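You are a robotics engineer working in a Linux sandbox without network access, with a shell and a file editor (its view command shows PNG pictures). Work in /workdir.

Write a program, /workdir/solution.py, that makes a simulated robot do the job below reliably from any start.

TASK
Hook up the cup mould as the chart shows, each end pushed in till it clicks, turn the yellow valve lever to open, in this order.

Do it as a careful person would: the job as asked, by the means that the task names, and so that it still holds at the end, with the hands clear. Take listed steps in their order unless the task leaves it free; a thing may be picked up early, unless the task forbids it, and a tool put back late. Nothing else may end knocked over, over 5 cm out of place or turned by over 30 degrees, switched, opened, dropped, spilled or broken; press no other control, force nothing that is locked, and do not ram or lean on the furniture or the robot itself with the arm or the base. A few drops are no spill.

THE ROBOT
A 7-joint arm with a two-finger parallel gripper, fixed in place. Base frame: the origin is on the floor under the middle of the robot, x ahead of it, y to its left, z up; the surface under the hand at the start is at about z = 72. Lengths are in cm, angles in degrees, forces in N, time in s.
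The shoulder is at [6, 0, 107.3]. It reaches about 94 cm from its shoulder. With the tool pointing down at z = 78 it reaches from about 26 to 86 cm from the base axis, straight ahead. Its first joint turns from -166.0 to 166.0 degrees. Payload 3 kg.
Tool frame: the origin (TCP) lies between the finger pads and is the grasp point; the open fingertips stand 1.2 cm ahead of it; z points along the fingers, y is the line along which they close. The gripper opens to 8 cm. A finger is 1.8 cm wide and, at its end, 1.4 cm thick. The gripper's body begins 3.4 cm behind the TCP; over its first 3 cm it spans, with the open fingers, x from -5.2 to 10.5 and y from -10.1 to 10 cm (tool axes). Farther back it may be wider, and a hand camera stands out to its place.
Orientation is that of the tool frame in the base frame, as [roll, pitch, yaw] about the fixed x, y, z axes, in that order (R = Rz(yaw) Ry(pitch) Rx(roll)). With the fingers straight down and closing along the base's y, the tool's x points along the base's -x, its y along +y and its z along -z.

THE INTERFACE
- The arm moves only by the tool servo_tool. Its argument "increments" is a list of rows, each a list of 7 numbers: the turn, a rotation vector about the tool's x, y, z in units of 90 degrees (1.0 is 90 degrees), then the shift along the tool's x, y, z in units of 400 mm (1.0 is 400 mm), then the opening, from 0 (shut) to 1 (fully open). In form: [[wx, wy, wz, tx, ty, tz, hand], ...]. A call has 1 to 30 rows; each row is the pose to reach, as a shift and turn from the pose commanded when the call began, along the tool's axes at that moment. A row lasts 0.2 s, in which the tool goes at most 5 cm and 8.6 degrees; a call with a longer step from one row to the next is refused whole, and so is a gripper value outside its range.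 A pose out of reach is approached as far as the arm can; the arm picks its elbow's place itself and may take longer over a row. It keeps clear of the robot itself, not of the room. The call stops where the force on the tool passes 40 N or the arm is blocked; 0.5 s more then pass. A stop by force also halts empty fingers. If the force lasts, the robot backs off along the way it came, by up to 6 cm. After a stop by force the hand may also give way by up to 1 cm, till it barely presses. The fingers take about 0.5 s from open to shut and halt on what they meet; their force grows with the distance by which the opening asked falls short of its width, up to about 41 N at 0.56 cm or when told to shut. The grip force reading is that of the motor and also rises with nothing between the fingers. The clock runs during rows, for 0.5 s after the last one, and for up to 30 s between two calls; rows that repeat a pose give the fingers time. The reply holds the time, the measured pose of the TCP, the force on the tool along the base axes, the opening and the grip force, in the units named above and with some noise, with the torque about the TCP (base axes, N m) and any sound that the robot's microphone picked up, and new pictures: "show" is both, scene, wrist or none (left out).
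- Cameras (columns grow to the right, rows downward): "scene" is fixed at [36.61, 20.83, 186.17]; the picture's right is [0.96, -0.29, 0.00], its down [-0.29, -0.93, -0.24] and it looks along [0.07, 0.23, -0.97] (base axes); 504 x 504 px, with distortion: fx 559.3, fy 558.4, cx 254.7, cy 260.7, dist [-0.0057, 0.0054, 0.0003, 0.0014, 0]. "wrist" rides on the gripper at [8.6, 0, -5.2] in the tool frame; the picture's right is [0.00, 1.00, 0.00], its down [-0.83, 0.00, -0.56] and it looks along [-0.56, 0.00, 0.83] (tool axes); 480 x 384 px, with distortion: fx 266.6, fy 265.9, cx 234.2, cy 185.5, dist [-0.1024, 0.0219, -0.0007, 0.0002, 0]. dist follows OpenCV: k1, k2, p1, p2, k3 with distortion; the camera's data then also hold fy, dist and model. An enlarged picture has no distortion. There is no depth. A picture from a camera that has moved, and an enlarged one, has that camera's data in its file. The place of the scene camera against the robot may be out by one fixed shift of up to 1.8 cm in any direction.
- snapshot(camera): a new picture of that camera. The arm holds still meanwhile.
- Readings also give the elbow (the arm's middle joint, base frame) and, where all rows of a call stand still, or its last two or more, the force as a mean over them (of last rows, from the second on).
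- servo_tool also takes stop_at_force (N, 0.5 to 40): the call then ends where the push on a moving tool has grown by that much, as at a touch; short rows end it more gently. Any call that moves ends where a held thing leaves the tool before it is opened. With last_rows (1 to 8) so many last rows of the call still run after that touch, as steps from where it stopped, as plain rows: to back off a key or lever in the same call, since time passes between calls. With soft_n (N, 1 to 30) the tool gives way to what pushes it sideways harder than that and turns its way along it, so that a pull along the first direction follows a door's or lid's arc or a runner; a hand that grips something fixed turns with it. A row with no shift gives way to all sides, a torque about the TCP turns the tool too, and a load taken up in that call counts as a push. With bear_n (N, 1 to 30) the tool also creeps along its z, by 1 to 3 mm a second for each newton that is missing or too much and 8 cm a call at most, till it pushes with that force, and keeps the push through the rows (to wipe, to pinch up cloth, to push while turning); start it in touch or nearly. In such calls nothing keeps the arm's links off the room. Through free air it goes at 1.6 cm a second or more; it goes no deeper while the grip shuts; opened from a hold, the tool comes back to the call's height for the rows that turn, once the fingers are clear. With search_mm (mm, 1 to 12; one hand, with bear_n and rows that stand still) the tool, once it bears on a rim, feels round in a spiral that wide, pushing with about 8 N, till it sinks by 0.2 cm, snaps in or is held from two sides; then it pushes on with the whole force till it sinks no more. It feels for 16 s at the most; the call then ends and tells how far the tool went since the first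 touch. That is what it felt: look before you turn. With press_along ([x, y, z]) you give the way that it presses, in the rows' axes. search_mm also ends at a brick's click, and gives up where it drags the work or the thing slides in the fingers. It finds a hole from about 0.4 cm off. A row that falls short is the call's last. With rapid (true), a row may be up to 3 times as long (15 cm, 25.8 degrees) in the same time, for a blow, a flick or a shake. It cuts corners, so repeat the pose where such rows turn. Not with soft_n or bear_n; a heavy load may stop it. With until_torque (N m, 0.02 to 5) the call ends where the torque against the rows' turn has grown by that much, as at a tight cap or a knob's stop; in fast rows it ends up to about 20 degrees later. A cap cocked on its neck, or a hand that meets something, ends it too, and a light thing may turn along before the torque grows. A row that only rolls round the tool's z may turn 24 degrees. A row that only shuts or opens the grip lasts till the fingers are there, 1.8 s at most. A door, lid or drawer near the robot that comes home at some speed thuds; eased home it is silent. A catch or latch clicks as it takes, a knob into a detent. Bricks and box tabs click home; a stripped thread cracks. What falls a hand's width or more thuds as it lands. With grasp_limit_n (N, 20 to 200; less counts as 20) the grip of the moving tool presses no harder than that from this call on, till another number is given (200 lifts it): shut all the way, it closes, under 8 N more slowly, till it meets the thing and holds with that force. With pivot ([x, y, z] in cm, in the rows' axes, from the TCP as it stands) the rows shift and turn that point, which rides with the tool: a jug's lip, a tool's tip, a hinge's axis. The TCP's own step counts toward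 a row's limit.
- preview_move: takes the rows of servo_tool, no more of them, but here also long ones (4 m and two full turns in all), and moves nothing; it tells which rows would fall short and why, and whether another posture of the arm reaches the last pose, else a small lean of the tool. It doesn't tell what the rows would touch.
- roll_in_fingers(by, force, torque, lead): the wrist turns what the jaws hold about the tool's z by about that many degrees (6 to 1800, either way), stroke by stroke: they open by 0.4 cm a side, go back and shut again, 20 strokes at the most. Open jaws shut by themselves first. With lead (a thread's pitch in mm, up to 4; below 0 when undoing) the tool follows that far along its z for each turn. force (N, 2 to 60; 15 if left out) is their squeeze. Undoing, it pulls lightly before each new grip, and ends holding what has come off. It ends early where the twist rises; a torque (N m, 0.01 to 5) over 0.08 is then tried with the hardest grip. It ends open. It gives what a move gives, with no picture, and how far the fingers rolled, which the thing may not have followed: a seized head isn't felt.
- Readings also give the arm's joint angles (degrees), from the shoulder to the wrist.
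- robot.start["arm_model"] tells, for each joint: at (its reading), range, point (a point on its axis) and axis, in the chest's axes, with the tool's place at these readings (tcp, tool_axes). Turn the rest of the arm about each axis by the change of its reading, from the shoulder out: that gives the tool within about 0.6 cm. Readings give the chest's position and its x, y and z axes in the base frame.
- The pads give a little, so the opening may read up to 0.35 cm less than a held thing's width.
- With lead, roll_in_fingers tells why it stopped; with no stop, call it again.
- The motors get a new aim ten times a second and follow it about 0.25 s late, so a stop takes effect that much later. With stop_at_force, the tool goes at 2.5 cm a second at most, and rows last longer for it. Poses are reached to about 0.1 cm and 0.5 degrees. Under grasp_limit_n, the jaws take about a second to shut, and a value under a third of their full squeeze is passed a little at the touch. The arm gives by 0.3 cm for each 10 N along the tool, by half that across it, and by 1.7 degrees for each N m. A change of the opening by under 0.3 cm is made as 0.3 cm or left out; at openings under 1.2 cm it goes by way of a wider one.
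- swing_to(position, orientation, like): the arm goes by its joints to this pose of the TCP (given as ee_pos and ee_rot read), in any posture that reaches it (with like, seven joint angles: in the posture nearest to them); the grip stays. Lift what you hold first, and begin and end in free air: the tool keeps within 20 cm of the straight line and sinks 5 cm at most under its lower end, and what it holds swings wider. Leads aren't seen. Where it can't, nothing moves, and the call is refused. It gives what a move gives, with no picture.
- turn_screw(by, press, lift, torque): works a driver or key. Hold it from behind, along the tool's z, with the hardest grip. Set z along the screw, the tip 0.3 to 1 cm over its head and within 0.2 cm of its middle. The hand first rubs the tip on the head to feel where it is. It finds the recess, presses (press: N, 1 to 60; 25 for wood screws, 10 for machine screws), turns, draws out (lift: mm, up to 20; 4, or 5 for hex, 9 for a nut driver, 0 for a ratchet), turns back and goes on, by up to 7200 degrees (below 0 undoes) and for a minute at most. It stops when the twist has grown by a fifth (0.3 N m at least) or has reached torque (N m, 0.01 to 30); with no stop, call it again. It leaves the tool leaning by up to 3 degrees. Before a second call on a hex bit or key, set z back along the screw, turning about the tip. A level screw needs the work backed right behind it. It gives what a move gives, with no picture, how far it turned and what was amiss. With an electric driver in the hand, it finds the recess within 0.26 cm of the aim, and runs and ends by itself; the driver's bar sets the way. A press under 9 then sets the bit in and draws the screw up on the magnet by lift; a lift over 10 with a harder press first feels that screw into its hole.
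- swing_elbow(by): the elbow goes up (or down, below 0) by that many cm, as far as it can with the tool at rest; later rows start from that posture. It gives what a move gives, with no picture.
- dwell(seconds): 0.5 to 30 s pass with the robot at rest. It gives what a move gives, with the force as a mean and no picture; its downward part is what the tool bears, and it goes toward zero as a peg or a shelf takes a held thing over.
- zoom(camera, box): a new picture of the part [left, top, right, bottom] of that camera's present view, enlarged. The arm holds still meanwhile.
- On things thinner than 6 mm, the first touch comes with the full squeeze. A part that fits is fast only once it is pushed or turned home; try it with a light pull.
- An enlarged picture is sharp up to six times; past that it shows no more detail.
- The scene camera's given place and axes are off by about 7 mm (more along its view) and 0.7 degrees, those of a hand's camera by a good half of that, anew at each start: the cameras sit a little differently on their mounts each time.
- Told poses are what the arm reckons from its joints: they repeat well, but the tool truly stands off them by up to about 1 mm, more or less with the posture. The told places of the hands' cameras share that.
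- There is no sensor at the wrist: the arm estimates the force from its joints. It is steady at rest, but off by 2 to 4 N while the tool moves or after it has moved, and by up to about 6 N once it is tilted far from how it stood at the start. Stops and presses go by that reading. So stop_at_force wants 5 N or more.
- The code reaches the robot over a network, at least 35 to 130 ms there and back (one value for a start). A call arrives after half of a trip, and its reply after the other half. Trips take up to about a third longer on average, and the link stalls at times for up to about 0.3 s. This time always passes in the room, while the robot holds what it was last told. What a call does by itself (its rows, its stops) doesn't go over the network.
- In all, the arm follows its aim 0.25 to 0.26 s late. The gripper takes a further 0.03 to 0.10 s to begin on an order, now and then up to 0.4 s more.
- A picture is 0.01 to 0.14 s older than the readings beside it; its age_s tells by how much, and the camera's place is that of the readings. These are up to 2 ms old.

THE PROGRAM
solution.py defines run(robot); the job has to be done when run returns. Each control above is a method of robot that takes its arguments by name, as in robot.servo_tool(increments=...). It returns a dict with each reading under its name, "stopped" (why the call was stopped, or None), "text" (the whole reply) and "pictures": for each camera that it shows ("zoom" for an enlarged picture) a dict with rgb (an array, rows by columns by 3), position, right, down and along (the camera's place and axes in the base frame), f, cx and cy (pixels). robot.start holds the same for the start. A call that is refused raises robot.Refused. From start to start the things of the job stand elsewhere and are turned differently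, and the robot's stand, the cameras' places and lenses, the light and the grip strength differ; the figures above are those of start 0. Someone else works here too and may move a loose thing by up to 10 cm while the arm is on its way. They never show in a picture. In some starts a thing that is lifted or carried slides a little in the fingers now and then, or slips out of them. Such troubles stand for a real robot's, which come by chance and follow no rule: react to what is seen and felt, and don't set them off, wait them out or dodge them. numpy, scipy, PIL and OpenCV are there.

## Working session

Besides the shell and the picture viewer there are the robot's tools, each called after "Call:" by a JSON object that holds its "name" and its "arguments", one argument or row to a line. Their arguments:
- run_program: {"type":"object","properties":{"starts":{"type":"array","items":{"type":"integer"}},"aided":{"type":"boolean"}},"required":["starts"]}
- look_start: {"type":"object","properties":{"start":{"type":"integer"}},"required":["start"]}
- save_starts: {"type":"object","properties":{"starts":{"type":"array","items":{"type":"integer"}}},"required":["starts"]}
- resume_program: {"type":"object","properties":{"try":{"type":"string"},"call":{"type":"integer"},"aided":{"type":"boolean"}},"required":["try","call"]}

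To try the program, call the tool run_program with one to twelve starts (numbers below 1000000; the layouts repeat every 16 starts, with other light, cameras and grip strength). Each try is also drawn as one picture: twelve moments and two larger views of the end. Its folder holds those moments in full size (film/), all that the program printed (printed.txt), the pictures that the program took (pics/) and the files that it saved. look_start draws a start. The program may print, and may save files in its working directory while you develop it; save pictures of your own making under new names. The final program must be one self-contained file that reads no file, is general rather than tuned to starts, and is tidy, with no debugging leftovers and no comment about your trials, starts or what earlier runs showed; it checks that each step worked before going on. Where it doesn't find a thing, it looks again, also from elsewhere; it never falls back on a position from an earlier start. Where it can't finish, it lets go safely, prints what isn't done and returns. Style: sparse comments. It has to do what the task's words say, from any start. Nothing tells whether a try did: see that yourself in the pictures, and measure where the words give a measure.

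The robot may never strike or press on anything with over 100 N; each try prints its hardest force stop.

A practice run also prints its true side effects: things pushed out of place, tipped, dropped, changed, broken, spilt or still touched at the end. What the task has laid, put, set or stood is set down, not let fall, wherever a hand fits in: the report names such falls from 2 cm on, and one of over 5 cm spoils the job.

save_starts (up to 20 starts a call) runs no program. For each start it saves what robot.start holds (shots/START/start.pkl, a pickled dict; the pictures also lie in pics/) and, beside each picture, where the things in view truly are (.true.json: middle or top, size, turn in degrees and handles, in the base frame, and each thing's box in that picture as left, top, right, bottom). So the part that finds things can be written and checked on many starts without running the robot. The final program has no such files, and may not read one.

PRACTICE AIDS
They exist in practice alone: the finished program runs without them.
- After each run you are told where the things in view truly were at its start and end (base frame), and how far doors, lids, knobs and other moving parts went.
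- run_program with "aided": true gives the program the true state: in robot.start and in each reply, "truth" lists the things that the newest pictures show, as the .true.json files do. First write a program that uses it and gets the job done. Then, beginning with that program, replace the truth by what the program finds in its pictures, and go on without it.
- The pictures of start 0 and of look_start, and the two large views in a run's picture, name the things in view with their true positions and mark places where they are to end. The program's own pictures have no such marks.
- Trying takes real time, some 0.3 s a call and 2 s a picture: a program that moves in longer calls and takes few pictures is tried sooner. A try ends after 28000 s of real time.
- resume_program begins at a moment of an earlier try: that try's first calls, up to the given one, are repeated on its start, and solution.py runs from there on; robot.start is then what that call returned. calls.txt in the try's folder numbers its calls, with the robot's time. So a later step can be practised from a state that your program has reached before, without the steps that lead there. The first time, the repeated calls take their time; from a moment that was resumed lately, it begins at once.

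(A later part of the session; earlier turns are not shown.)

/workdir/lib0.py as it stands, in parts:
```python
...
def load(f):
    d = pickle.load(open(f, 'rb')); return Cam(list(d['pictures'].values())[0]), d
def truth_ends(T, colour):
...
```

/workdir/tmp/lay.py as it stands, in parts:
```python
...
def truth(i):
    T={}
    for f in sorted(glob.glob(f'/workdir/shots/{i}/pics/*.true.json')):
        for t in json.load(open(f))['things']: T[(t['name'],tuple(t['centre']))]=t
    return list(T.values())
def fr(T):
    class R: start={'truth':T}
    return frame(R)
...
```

View /workdir/tmp/m.png

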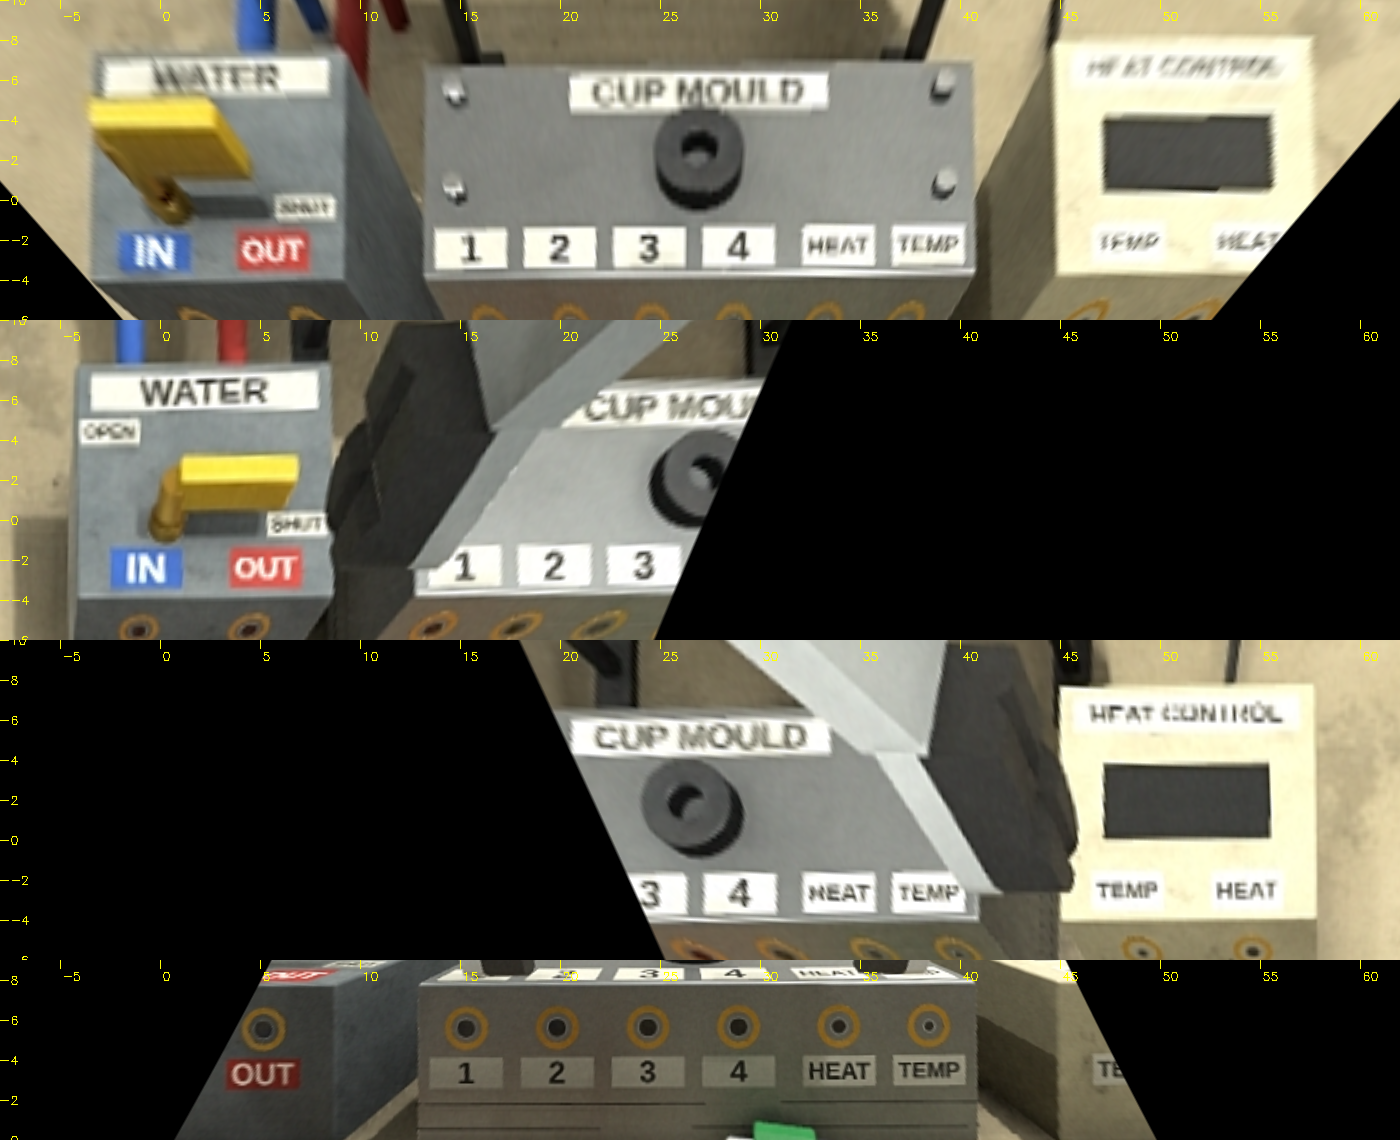

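```bash
cd /workdir && mkdir -p src && cat > src/a_base.py <<'E'
"""Hooks up the cup mould as its chart shows, then opens the water valve.

Bench frame (cm): the origin is on the table under the valve's axis, x runs
along the row of boxes, y into their fronts, z up. A heading is the angle of a
direction about z, in degrees from x.
"""
import itertools
from dataclasses import dataclass

import cv2
import numpy as np
from scipy import ndimage
from scipy.optimize import least_squares
from scipy.spatial.transform import Rotation
from skimage_free import nothing

X, Y, Z = np.eye(3)
TABLE_HEIGHT = 72.0

# The equipment, in the bench frame.
FACE, BOX_BACK, BOX_TOP = -3.5, 7.5, 8.0
BOXES = ((-4.3, 8.3), (12.7, 40.3), (44.7, 57.3))
SOCKETS = np.array([[x, FACE, 6.0] for x in (-1, 5, 15, 19.5, 24, 28.5, 33.5, 38, 48, 54)])


def unit(v):
    return np.asarray(v, float) / np.linalg.norm(v)


def turn(axis, degrees):
    return Rotation.from_rotvec(unit(axis) * np.radians(degrees)).as_matrix()


def direction(heading, pitch=0.0):
    h, p = np.radians([heading, pitch])
    return np.array([np.cos(h) * np.cos(p), np.sin(h) * np.cos(p), np.sin(p)])


def heading_of(d):
    return np.degrees(np.arctan2(d[1], d[0]))


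def pitch_of(d):
    return np.degrees(np.arcsin(np.clip(d[2], -1, 1)))


def wrap(angle, about=0.0):
    return (angle - about + 180) % 360 - 180 + about


def blur(image, sigma):
    return cv2.GaussianBlur(image, (0, 0), sigma)


@dataclass
class Frame:
    origin: np.ndarray
    axes: np.ndarray

    def shifted(self, offset, yaw):
        return Frame(self.origin + self.axes @ offset, self.axes @ turn(Z, yaw))


class View:
    """A picture and its camera, in a frame; mount is the camera's error on its mount."""

    def __init__(self, picture, frame, mount=np.zeros(6)):
        u, _, vt = np.linalg.svd([picture["right"], picture["down"], picture["along"]])
        axes = u @ vt
        self.rgb = picture["rgb"]
        self.place = (picture["position"] + mount[:3] @ axes - frame.origin) @ frame.axes
        self.axes = Rotation.from_rotvec(np.radians(mount[3:])).as_matrix() @ axes @ frame.axes
        self.focal = np.array([picture["f"], picture.get("fy", picture["f"])])
        self.centre = np.array([picture["cx"], picture["cy"]])
        self.dist = np.array(picture.get("dist", np.zeros(5)), float)

    def project(self, points):
        q = (points - self.place) @ self.axes.T
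        depth = np.maximum(q[..., 2], 1e-3)
        x, y = np.clip(q[..., 0] / depth, -2, 2), np.clip(q[..., 1] / depth, -2, 2)
        k1, k2, p1, p2, k3 = self.dist
        r2 = x * x + y * y
        capped = np.minimum(r2, 2.0)
        gain = 1 + capped * (k1 + capped * (k2 + capped * k3))
        xd = x * gain + 2 * p1 * x * y + p2 * (r2 + 2 * x * x)
        yd = y * gain + 2 * p2 * x * y + p1 * (r2 + 2 * y * y)
        return np.stack([xd, yd], -1) * self.focal + self.centre

    def rays(self, pixels):
        matrix = np.array([[self.focal[0], 0, self.centre[0]], [0, self.focal[1], self.centre[1]], [0, 0, 1]])
        flat = cv2.undistortPoints(np.array(pixels, float).reshape(-1, 1, 2), matrix, self.dist)[:, 0]
        rays = np.c_[flat, np.ones(len(flat))] @ self.axes
        return rays / np.linalg.norm(rays, axis=1, keepdims=True)

    def sample(self, image, points):
        """The image's values where a grid of points shows; zero outside the picture."""
        pixels = self.project(points).astype(np.float32)
        return cv2.remap(image, pixels[..., 0], pixels[..., 1], cv2.INTER_LINEAR)


def grid(corner, across, down, columns, rows):
    return corner + np.arange(columns)[None, :, None] * across + np.arange(rows)[:, None, None] * down
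E
sed -i '/skimage_free/d' src/a_base.py
cat > src/b_bench.py <<'E'


# Finding the bench

def contrast(rgb, sigma):
    """Local contrast in brightness, red-green and yellow-blue."""
    r, g, b = np.log(blur(rgb.astype(np.float32), 0.7) + 12).transpose(2, 0, 1)
    channels = np.dstack([(r + g + b) / 3, r - g, (r + g) / 2 - b])
    return np.tanh((channels - blur(channels, sigma)) * 4)


def box_tops(cell):
    """A drawing of the three box tops about x = 26.5, y = 2, and where it holds."""
    half = int(36 / cell)
    x, y, _ = grid(np.array([26.5, 2, 0]) - half * cell * (X + Y), X * cell, Y * cell,
                   2 * half + 1, 2 * half + 1).transpose(2, 0, 1)
    white, dark = (235, 235, 225), (60, 60, 60)
    patches = [(2, 2, 12.6, 11, (110, 118, 122)), (26.5, 1.6, 27.6, 10.2, (140, 142, 145)),
               (51, 2, 12.6, 11, (225, 215, 180)), (2, 6.3, 11.4, 1.8, white), (26.5, 5.2, 13, 1.8, white),
               (-1, -2.3, 3.6, 1.9, (70, 110, 200)), (5, -2.3, 3.6, 1.9, (205, 75, 70)),
               (2, 0, 5.4, 1.8, (225, 190, 50)), (51, 2, 8.3, 3.7, dark)]
    patches += [(socket[0], -2.3, 3.6, 1.9, white) for socket in SOCKETS[2:]]
    drawing = np.full(x.shape + (3,), (130, 122, 105), np.uint8)
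    known = np.zeros(x.shape, bool)
    for cx, cy, width, depth, colour in patches:
        inside = (abs(x - cx) < width / 2) & (abs(y - cy) < depth / 2)
        drawing[inside] = colour
        known |= inside
    drawing[np.hypot(x - 26.5, y - 1.5) < 2.2] = dark
    return drawing, known


def match_bench(picture, frame, reach, yaws, cell):
    """The bench frame that fits the picture best within reach of the frame's own box row, and its score."""
    drawing, known = box_tops(cell)
    pattern = contrast(drawing, 1.6 / cell) * known[..., None]
    half, span = len(pattern) // 2, int(reach / cell)
    middle = np.array([26.5, 2, BOX_TOP])
    size = 2 * (half + span) + 1
    plane = grid(middle - (half + span) * cell * (X + Y), X * cell, Y * cell, size, size)
    view = View(picture, frame)
    seen = cv2.erode(view.sample(np.ones(view.rgb.shape[:2], np.uint8), plane), np.ones((9, 9), np.uint8))
    image = contrast(view.sample(view.rgb, plane), 1.6 / cell) * seen[..., None]
    best = (-np.inf, None)
    for yaw in yaws:
        turned = cv2.warpAffine(pattern, cv2.getRotationMatrix2D((half, half), -yaw, 1), pattern.shape[:2])
        _, score, _, (i, j) = cv2.minMaxLoc(cv2.matchTemplate(image, turned, cv2.TM_CCORR))
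        if score > best[0]:
            offset = middle + np.array([i - span, j - span, 0]) * cell - turn(Z, yaw) @ middle
            best = (score, frame.shifted(offset, yaw))
    return best[1], best[0] / (pattern ** 2).sum()


def find_rings(view):
    """The pixels of the sockets' orange rings near where they should be, by socket."""
    cell, half = 0.05, 56
    radius = np.hypot(*np.mgrid[-30:31, -30:31]) * cell
    pattern = blur((abs(radius - 0.93) < 0.17).astype(np.float32), 2)
    rgb = view.rgb.astype(np.float32)
    orange = (rgb[..., 0] - rgb[..., 2]) / (rgb.sum(2) + 20)
    found = {}
    for k, socket in enumerate(SOCKETS):
        plane = grid(socket - half * cell * (X + Z), X * cell, Z * cell, 2 * half + 1, 2 * half + 1)
        fit = cv2.matchTemplate(view.sample(orange, plane), pattern, cv2.TM_CCOEFF_NORMED)
        _, score, _, (i, j) = cv2.minMaxLoc(fit)
        if score > 0.7 and 0 < min(i, j) and max(i, j) < len(fit) - 1:
            j, i = ndimage.center_of_mass(np.maximum(fit - 0.9 * score, 0))
            found[k] = view.project(plane[30, 30] + cell * (i * X + j * Z))
    return found


def calibrate(pictures, frame):
    """Fits the bench frame and the wrist camera's mount to the socket rings; None if they don't fit."""
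    mount = np.zeros(6)
    for _ in range(2):
        rings = [find_rings(View(picture, frame, mount)) for picture in pictures]
        if sum(map(len, rings)) < 14:
            return None

        def misfit(q):
            bench = frame.shifted(q[:3], q[3])
            errors = [View(picture, bench, q[4:]).project(SOCKETS[list(seen)]) - list(seen.values())
                      for picture, seen in zip(pictures, rings) if seen]
            priors = np.r_[q[4:] / 0.3, (bench.origin[2] - TABLE_HEIGHT) / 0.3] * 0.4
            return np.r_[np.concatenate(errors).ravel(), priors]

        fit = least_squares(misfit, np.r_[np.zeros(4), mount], loss="soft_l1")
        frame, mount = frame.shifted(fit.x[:3], fit.x[3]), fit.x[4:]
    return (frame, mount) if np.median(abs(fit.fun)) < 1.0 else None
E
cat > build.sh <<'E'
#!/bin/bash
cd /workdir && cat src/[a-z]_*.py > sol.py
E
chmod +x build.sh; ./build.sh
cat > tmp/t_loc.py <<'E'
import sys,time,pickle; sys.path[:0]=['/workdir','/workdir/tmp']
from sol import *
import lay
np.set_printoptions(precision=2,suppress=True,linewidth=200)
base=Frame(np.array([20.,-2,72]),np.eye(3))
for i in range(16):
    S=pickle.load(open(f'/workdir/shots/{i}/start.pkl','rb')); O,F=lay.fr(lay.truth(i))
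    s=f'{i}:'
    for cam in ('scene','wrist'):
        t=time.time(); f,sc=match_bench(S['pictures'][cam],base,90,range(-180,180,2),0.5)
        s+=' %s sc %.2f err %s yaw %.0f t %.0f|'%(cam,sc,(f.origin+f.axes@[26.5,2,0]-O)@F-[26.5,2,0],heading_of(F.T@f.axes[:,0]),time.time()-t)
    print(s)
E
python tmp/t_loc.py
```

```text
0: scene sc 0.66 err [-2.03  2.1   0.  ] yaw -1 t 4| wrist sc 0.57 err [ 0.09 -0.02  0.  ] yaw 1 t 4|
1: scene sc 0.65 err [1.  0.9 0. ] yaw 0 t 4| wrist sc 0.37 err [-31.5 -35.1   0. ] yaw 0 t 4|
2: scene sc 0.63 err [1.57 1.46 0.  ] yaw -1 t 4| wrist sc 0.60 err [0.16 0.05 0.  ] yaw -1 t 4|
3: scene sc 0.69 err [-0.55 -1.36  0.  ] yaw -1 t 4| wrist sc 0.67 err [-0.55  0.76  0.  ] yaw -1 t 4|
4: scene sc 0.68 err [ 0.44 -0.37  0.  ] yaw -1 t 5| wrist sc 0.69 err [-0.27  0.33  0.  ] yaw -1 t 4|
5: scene sc 0.66 err [-0.69  2.17  0.  ] yaw 1 t 4| wrist sc 0.63 err [-0.34 -0.3   0.  ] yaw -1 t 5|
6: scene sc 0.61 err [0.79 0.69 0.  ] yaw -1 t 5| wrist sc 0.60 err [1.15 1.04 0.  ] yaw -1 t 4|
7: scene sc 0.65 err [ 0.44 -0.37  0.  ] yaw 1 t 5| wrist sc 0.51 err [-0.27  1.04  0.  ] yaw -1 t 5|
8: scene sc 0.67 err [0.37 0.4  0.  ] yaw 1 t 5| wrist sc 0.68 err [0.02 0.76 0.  ] yaw -1 t 5|
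9: scene sc 0.69 err [0.37 0.26 0.  ] yaw -1 t 5| wrist sc 0.46 err [0.37 0.26 0.  ] yaw -1 t 6|
10: scene sc 0.65 err [0.51 0.26 0.  ] yaw -1 t 5| wrist sc 0.62 err [1.22 0.97 0.  ] yaw -1 t 5|
11: scene sc 0.68 err [1.15 1.04 0.  ] yaw -1 t 5| wrist sc 0.56 err [0.79 1.39 0.  ] yaw -1 t 6|
12: scene sc 0.61 err [0.02 0.76 0.  ] yaw 1 t 6| wrist sc 0.50 err [ 0.02 -0.66  0.  ] yaw 1 t 6|
13: scene sc 0.63 err [-1.4   1.32  0.  ] yaw -1 t 6| wrist sc 0.54 err [0.37 1.68 0.  ] yaw -1 t 5|
14: scene sc 0.69 err [-1.   1.9  0. ] yaw 0 t 4| wrist sc 0.53 err [0.  0.4 0. ] yaw 0 t 5|
15: scene sc 0.58 err [0.94 2.81 0.  ] yaw 1 t 4| wrist sc 0.56 err [0.94 0.69 0.  ] yaw 1 t 5|
```

```bash
cd /workdir && cat > tmp/t_cal.py <<'E'
import sys,time,pickle; sys.path[:0]=['/workdir','/workdir/tmp']
from sol import *
import sol
np.set_printoptions(precision=2,suppress=True,linewidth=200)
def pic(i,n): return pickle.load(open(f'/workdir/runs/010_start{i}/{n}.pkl','rb'))['pictures']['wrist']
if __name__=='__main__':
  for i in range(8):
    O,F,T=pickle.load(open(f'/workdir/runs/010_start{i}/frame.pkl','rb'))
    f0=Frame(O+F@[2,-2.5,0],F@turn(Z,1.3))
    f,sc=match_bench(pic(i,'chart'),f0,5,np.arange(-4,4.1,.5),0.2)
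    print(i,'sc %.2f'%sc,(f.origin-O)@F,'%.1f'%heading_of(F.T@f.axes[:,0]),[len(find_rings(View(pic(i,n),f))) for n in ('chart','c0','c1','c2','c3','c4','c5')])
    for names in (('chart','c0','c1','c2','c3','c4','c5'),('chart','c1','c2','c3')):
        P=[pic(i,n) for n in names]
        g,m=calibrate(P,f)
        e=np.concatenate([View(p,g,m).project(SOCKETS[list(s)])-list(s.values()) for p in P for s in [find_rings(View(p,g,m))] if s])
        print('   ',(g.origin-O)@F,'yaw %.2f'%heading_of(F.T@g.axes[:,0]),'mount',m,'n',len(e),'rms',e.std(0),'max %.1f'%abs(e).max())
        if len(names)>4: pickle.dump((g,m),open(f'/workdir/runs/010_start{i}/cal.pkl','wb'))
E
python tmp/t_cal.py
```

```text
0 sc 0.64 [0.12 0.29 0.  ] 0.8 [10, 5, 5, 7, 7, 5, 3]
    [-0.15 -0.14  0.01] yaw 0.02 mount [ 0.18 -0.06 -0.5   0.11 -0.01 -0.21] n 44 rms [0.15 0.13] max 0.3
    [-0.16 -0.1  -0.  ] yaw -0.08 mount [ 0.25 -0.06 -0.48  0.09  0.08 -0.28] n 31 rms [0.12 0.1 ] max 0.3
1 sc 0.61 [ 0.11 -0.45  0.  ] -0.2 [9, 5, 7, 6, 7, 5, 4]
    [ 0.11 -0.12 -0.1 ] yaw -0.08 mount [-0.13  0.35  0.59  0.1  -0.29  0.29] n 43 rms [0.21 0.15] max 0.5
    [ 0.13 -0.17 -0.07] yaw 0.02 mount [-0.18  0.36  0.58  0.12 -0.36  0.34] n 29 rms [0.21 0.12] max 0.5
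2 sc 0.63 [0.11 0.12 0.  ] 0.3 [10, 5, 7, 7, 7, 6, 4]
    [ 0.09 -0.16  0.02] yaw 0.02 mount [-0.1   0.33 -0.63 -0.15 -0.26 -0.07] n 46 rms [0.15 0.15] max 0.4
    [ 0.1  -0.2   0.01] yaw 0.12 mount [-0.16  0.33 -0.63 -0.17 -0.33 -0.  ] n 31 rms [0.13 0.12] max 0.3
3 sc 0.64 [-0.49  0.11  0.  ] 0.3 [10, 5, 7, 6, 7, 5, 4]
    [-0.05 -0.06  0.09] yaw 0.01 mount [-0.08  0.13  0.04  0.32  0.48 -0.02] n 44 rms [0.1  0.19] max 0.6
    [-0.02 -0.12  0.06] yaw 0.16 mount [-0.16  0.14  0.05  0.28  0.36  0.07] n 30 rms [0.07 0.15] max 0.4
4 sc 0.63 [-0.06 -0.51  0.  ] 0.8 [10, 5, 7, 6, 7, 5, 4]
    [ 0.06 -0.13 -0.06] yaw -0.09 mount [ 0.01  0.33 -0.18  0.03  0.32 -0.29] n 44 rms [0.21 0.19] max 0.6
    [ 0.08 -0.18 -0.09] yaw 0.03 mount [-0.06  0.32 -0.15 -0.01  0.23 -0.22] n 30 rms [0.18 0.11] max 0.6
5 sc 0.63 [ 0.53 -0.3   0.  ] 0.8 [10, 5, 7, 7, 7, 5, 3]
    [ 0.03 -0.06 -0.03] yaw -0.01 mount [ 0.42 -0.05 -0.14  0.57  0.1  -0.29] n 44 rms [0.15 0.15] max 0.5
    [ 0.03 -0.06 -0.04] yaw -0.01 mount [ 0.41 -0.05 -0.13  0.56  0.09 -0.29] n 31 rms [0.14 0.14] max 0.4
6 sc 0.56 [ 0.53 -0.1   0.  ] 0.8 [9, 5, 5, 6, 7, 5, 3]
    [ 0.04 -0.19  0.1 ] yaw -0.01 mount [ 0.27  0.19  0.54 -0.12  0.05 -0.08] n 42 rms [0.17 0.18] max 0.6
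    [ 0.04 -0.17  0.03] yaw -0.05 mount [ 0.3   0.19  0.58 -0.2   0.09 -0.11] n 29 rms [0.1 0.1] max 0.3
7 sc 0.58 [0.1  0.52 0.  ] 0.3 [10, 5, 5, 6, 4, 5, 4]
    [ 0.07 -0.15  0.05] yaw 0.00 mount [-0.06  0.01  0.08 -0.14  0.15  0.14] n 44 rms [0.18 0.13] max 0.4
    [ 0.07 -0.16  0.05] yaw 0.02 mount [-0.07  0.02  0.08 -0.15  0.12  0.15] n 30 rms [0.19 0.12] max 0.4
```

```bash
cd /workdir && sed -i 's/^FACE, BOX_BACK, BOX_TOP = -3.5/FACE, BOX_BACK, BOX_TOP = -3.6/' src/a_base.py && ./build.sh && python tmp/t_cal.py >/dev/null && cat > tmp/t_chart.py <<'E'
import sys,time,pickle; sys.path[:0]=['/workdir','/workdir/tmp']
from sol import *
from t_cal import pic
for i in (3,5):
    g,m=pickle.load(open(f'/workdir/runs/010_start{i}/cal.pkl','rb'))
    S=pickle.load(open(f'/workdir/shots/{i}/start.pkl','rb'))
    V=[View(pic(i,n),g,m) for n in ('chart','c2')]
    best=[]
    for y0 in np.arange(8,20,.25):
        for t in range(0,61,3):
            up=Y*np.sin(np.radians(t))+Z*np.cos(np.radians(t))
            P=grid(np.array([18,y0,8.])+up*1,X*.1,up*.1,170,50)
            a,b=[v.sample(v.rgb,P).astype(float).ravel() for v in V]
            best.append((np.corrcoef(a,b)[0,1],y0,t))
    print(sorted(best)[-3:])
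_,y0,t=sorted(best)[-1]
up=Y*np.sin(np.radians(t))+Z*np.cos(np.radians(t))
P=grid(np.array([0,y0,8.])+up*26,X*.05,-up*.05,1100,600)
V=[V[0],View(S['pictures']['wrist'],g,m)]
out=[]
for v in V:
    im=v.sample(v.rgb,P)
    for u in range(0,55,5): cv2.putText(im,'|%d'%u,(u*20-2,14),0,.5,(255,0,255),1)
    for w in range(-4,26,2): cv2.putText(im,'-%d'%w,(0,(26-w)*20+4),0,.5,(255,0,255),1)
    out.append(im)
cv2.imwrite('/workdir/tmp/m.png',np.vstack(out)[:,:,::-1])
E
python tmp/t_chart.py
```

```text
[(np.float64(0.9383296798904055), np.float64(11.0), 39), (np.float64(0.9408719238279399), np.float64(11.5), 33), (np.float64(0.9409899142995323), np.float64(11.25), 36)]
[(np.float64(0.9066276923556512), np.float64(11.5), 30), (np.float64(0.9073833961490304), np.float64(11.0), 36), (np.float64(0.9080480016807541), np.float64(11.75), 30)]
```

View /workdir/tmp/m.png

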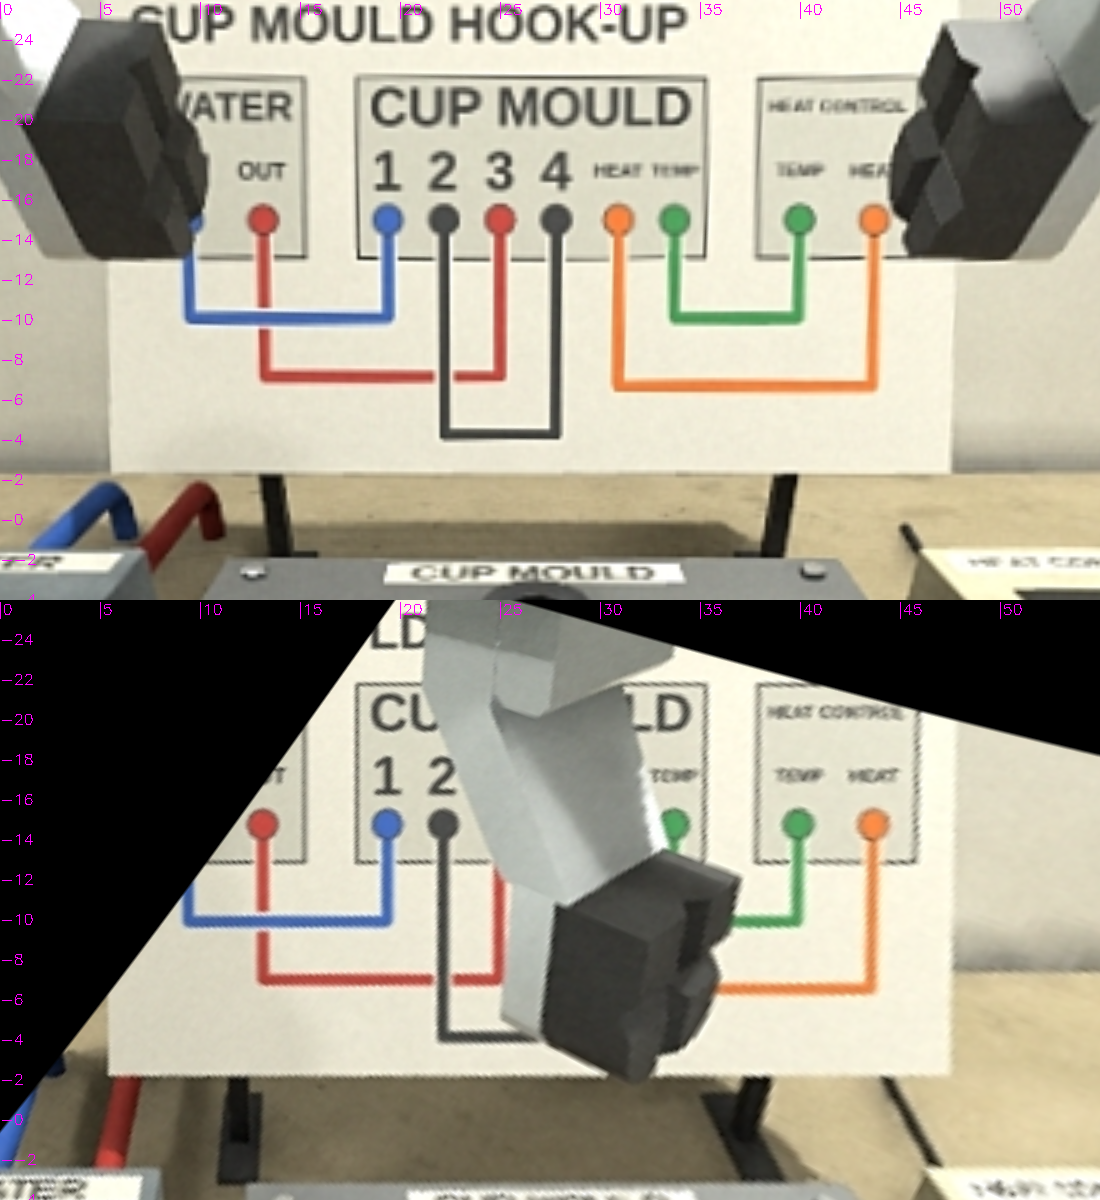

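```bash
cd /workdir && cat > tmp/t_col.py <<'E'
import sys,time,pickle; sys.path[:0]=['/workdir','/workdir/tmp']
from sol import *
from t_cal import pic
from lib0 import truth_ends
np.set_printoptions(precision=2,suppress=True,linewidth=200)
import matplotlib; 
E
python -c "import matplotlib" 2>&1; cat > tmp/t_col.py <<'E'
import sys,time,pickle; sys.path[:0]=['/workdir','/workdir/tmp']
from sol import *
from t_cal import pic
from lib0 import truth_ends
np.set_printoptions(precision=2,suppress=True,linewidth=200)
D={}
for i in range(8):
    g,m=pickle.load(open(f'/workdir/runs/010_start{i}/cal.pkl','rb'))
    O,F,T=pickle.load(open(f'/workdir/runs/010_start{i}/frame.pkl','rb'))
    s=''
    for n in ('s0','s1','s2','c2','c5','c1'):
        v=View(pic(i,n),g,m)
        P=grid(np.array([-25,-25,0.]),X*.3,Y*.3,330,65); px=v.project(P); ok=(px[...,0]>5)&(px[...,0]<475)&(px[...,1]>5)&(px[...,1]<250)
        tab=v.sample(v.rgb,P)[ok].astype(float); med=np.median(tab,0); ch=np.median(tab/tab[:,1:2],0); lum=np.percentile(tab[:,1],75)
        s+=' %s %.0f'%(ch[[0,2]],lum)
        f=v.rgb/ch/lum
        D.setdefault('table',[]).append((tab/ch/lum)[::40])
        for c in ('red','blue','black','green','orange'):
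            try: E=truth_ends(T,c)
            except: continue
            for p,d in E:
                p=(p-g.origin)@g.axes; d=d@g.axes; p[2]=.85; e=unit(np.cross(d,p-v.place))
                for name,s0,L,w in ((c,-1.2,1.8,.55),('brass' if c in('red','blue','black') else 'steel',1.6,.6,.2)):
                    P=grid(p+s0*d-w*e,d*L/5,e*w/3,6,7); px=v.project(P)
                    if (px>5).all() and px[...,0].max()<475 and px[...,1].max()<240: D.setdefault(name,[]).append(v.sample(f,P).reshape(-1,3))
    print(i,s)
COL=dict(table=(150,150,150),red=(40,40,220),blue=(220,80,30),black=(0,0,0),green=(50,160,40),orange=(20,130,250),brass=(0,200,200),steel=(255,0,255))
im=np.full((700,1400,3),255,np.uint8)
for k,v in D.items():
    v=np.log(np.concatenate(v)+.03); a=v[:,0]-v[:,1]; b=v[:,1]-v[:,2]; l=v.mean(1)
    print(k,len(v),'a',np.percentile(a,[2,50,98]),'b',np.percentile(b,[2,50,98]),'l',np.percentile(l,[2,50,98]))
    for x,y,z in zip(a,b,l):
        cv2.circle(im,(int(350+x*220),int(380-y*220)),1,COL[k],-1); cv2.circle(im,(int(1250+z*220),int(380-y*220)),1,COL[k],-1)
cv2.line(im,(0,380),(1400,380),0,1); cv2.line(im,(350,0),(350,700),0,1); cv2.line(im,(1250,0),(1250,700),0,1)
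cv2.imwrite('/workdir/tmp/m.png',im)
E
python tmp/t_col.py
```

```text
Traceback (most recent call last):
  File "<string>", line 1, in <module>
    import matplotlib
ModuleNotFoundError: No module named 'matplotlib'
0  [1.07 0.83] 185 [1.08 0.84] 167 [1.08 0.84] 167 [1.08 0.83] 177 [1.08 0.84] 164 [1.08 0.84] 177
1  [1.09 0.8 ] 161 [1.09 0.8 ] 160 [1.09 0.8 ] 153 [1.1 0.8] 155 [1.09 0.8 ] 155 [1.09 0.8 ] 149
2  [0.91 0.93] 175 [0.91 0.94] 169 [0.91 0.94] 152 [0.91 0.93] 166 [0.91 0.94] 150 [0.91 0.94] 162
3  [1.09 0.81] 181 [1.09 0.82] 172 [1.09 0.82] 165 [1.1  0.81] 161 [1.09 0.81] 176 [1.09 0.82] 170
4  [1.05 0.81] 175 [1.05 0.82] 177 [1.06 0.82] 161 [1.06 0.81] 153 [1.05 0.81] 170 [1.06 0.82] 166
5  [1.08 0.8 ] 205 [1.07 0.8 ] 199 [1.08 0.8 ] 190 [1.08 0.79] 182 [1.08 0.8 ] 193 [1.08 0.8 ] 194
6  [1.09 0.81] 188 [1.09 0.82] 204 [1.09 0.82] 182 [1.1  0.81] 181 [1.09 0.81] 170 [1.09 0.82] 186
7  [1.09 0.8 ] 163 [1.09 0.8 ] 160 [1.1 0.8] 168 [1.1 0.8] 151 [1.09 0.8 ] 162 [1.1 0.8] 153
table 11347 a [-0.43  0.    0.57] b [-0.28  0.    0.29] l [-0.97 -0.08  0.12]
brass 6384 a [-0.07  0.11  0.39] b [-0.21  0.43  0.93] l [-0.9  -0.2   0.32]
black 2562 a [-0.11 -0.08  0.03] b [-0.23 -0.19  0.09] l [-1.36 -0.78 -0.21]
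green 2058 a [-0.94 -0.71 -0.41] b [0.08 0.29 0.46] l [-1.29 -0.51  0.01]
steel 3738 a [-0.42 -0.06  0.11] b [-0.21 -0.13  0.17] l [-0.86 -0.12  0.41]
orange 1512 a [0.07 0.49 0.63] b [-0.03  0.37  0.8 ] l [-1.01 -0.28  0.29]
red 2058 a [0.39 0.83 1.01] b [-0.16 -0.09  0.25] l [-1.14 -0.57 -0.03]
blue 1638 a [-0.65 -0.44 -0.19] b [-0.82 -0.72 -0.49] l [-1.06 -0.47  0.05]
```

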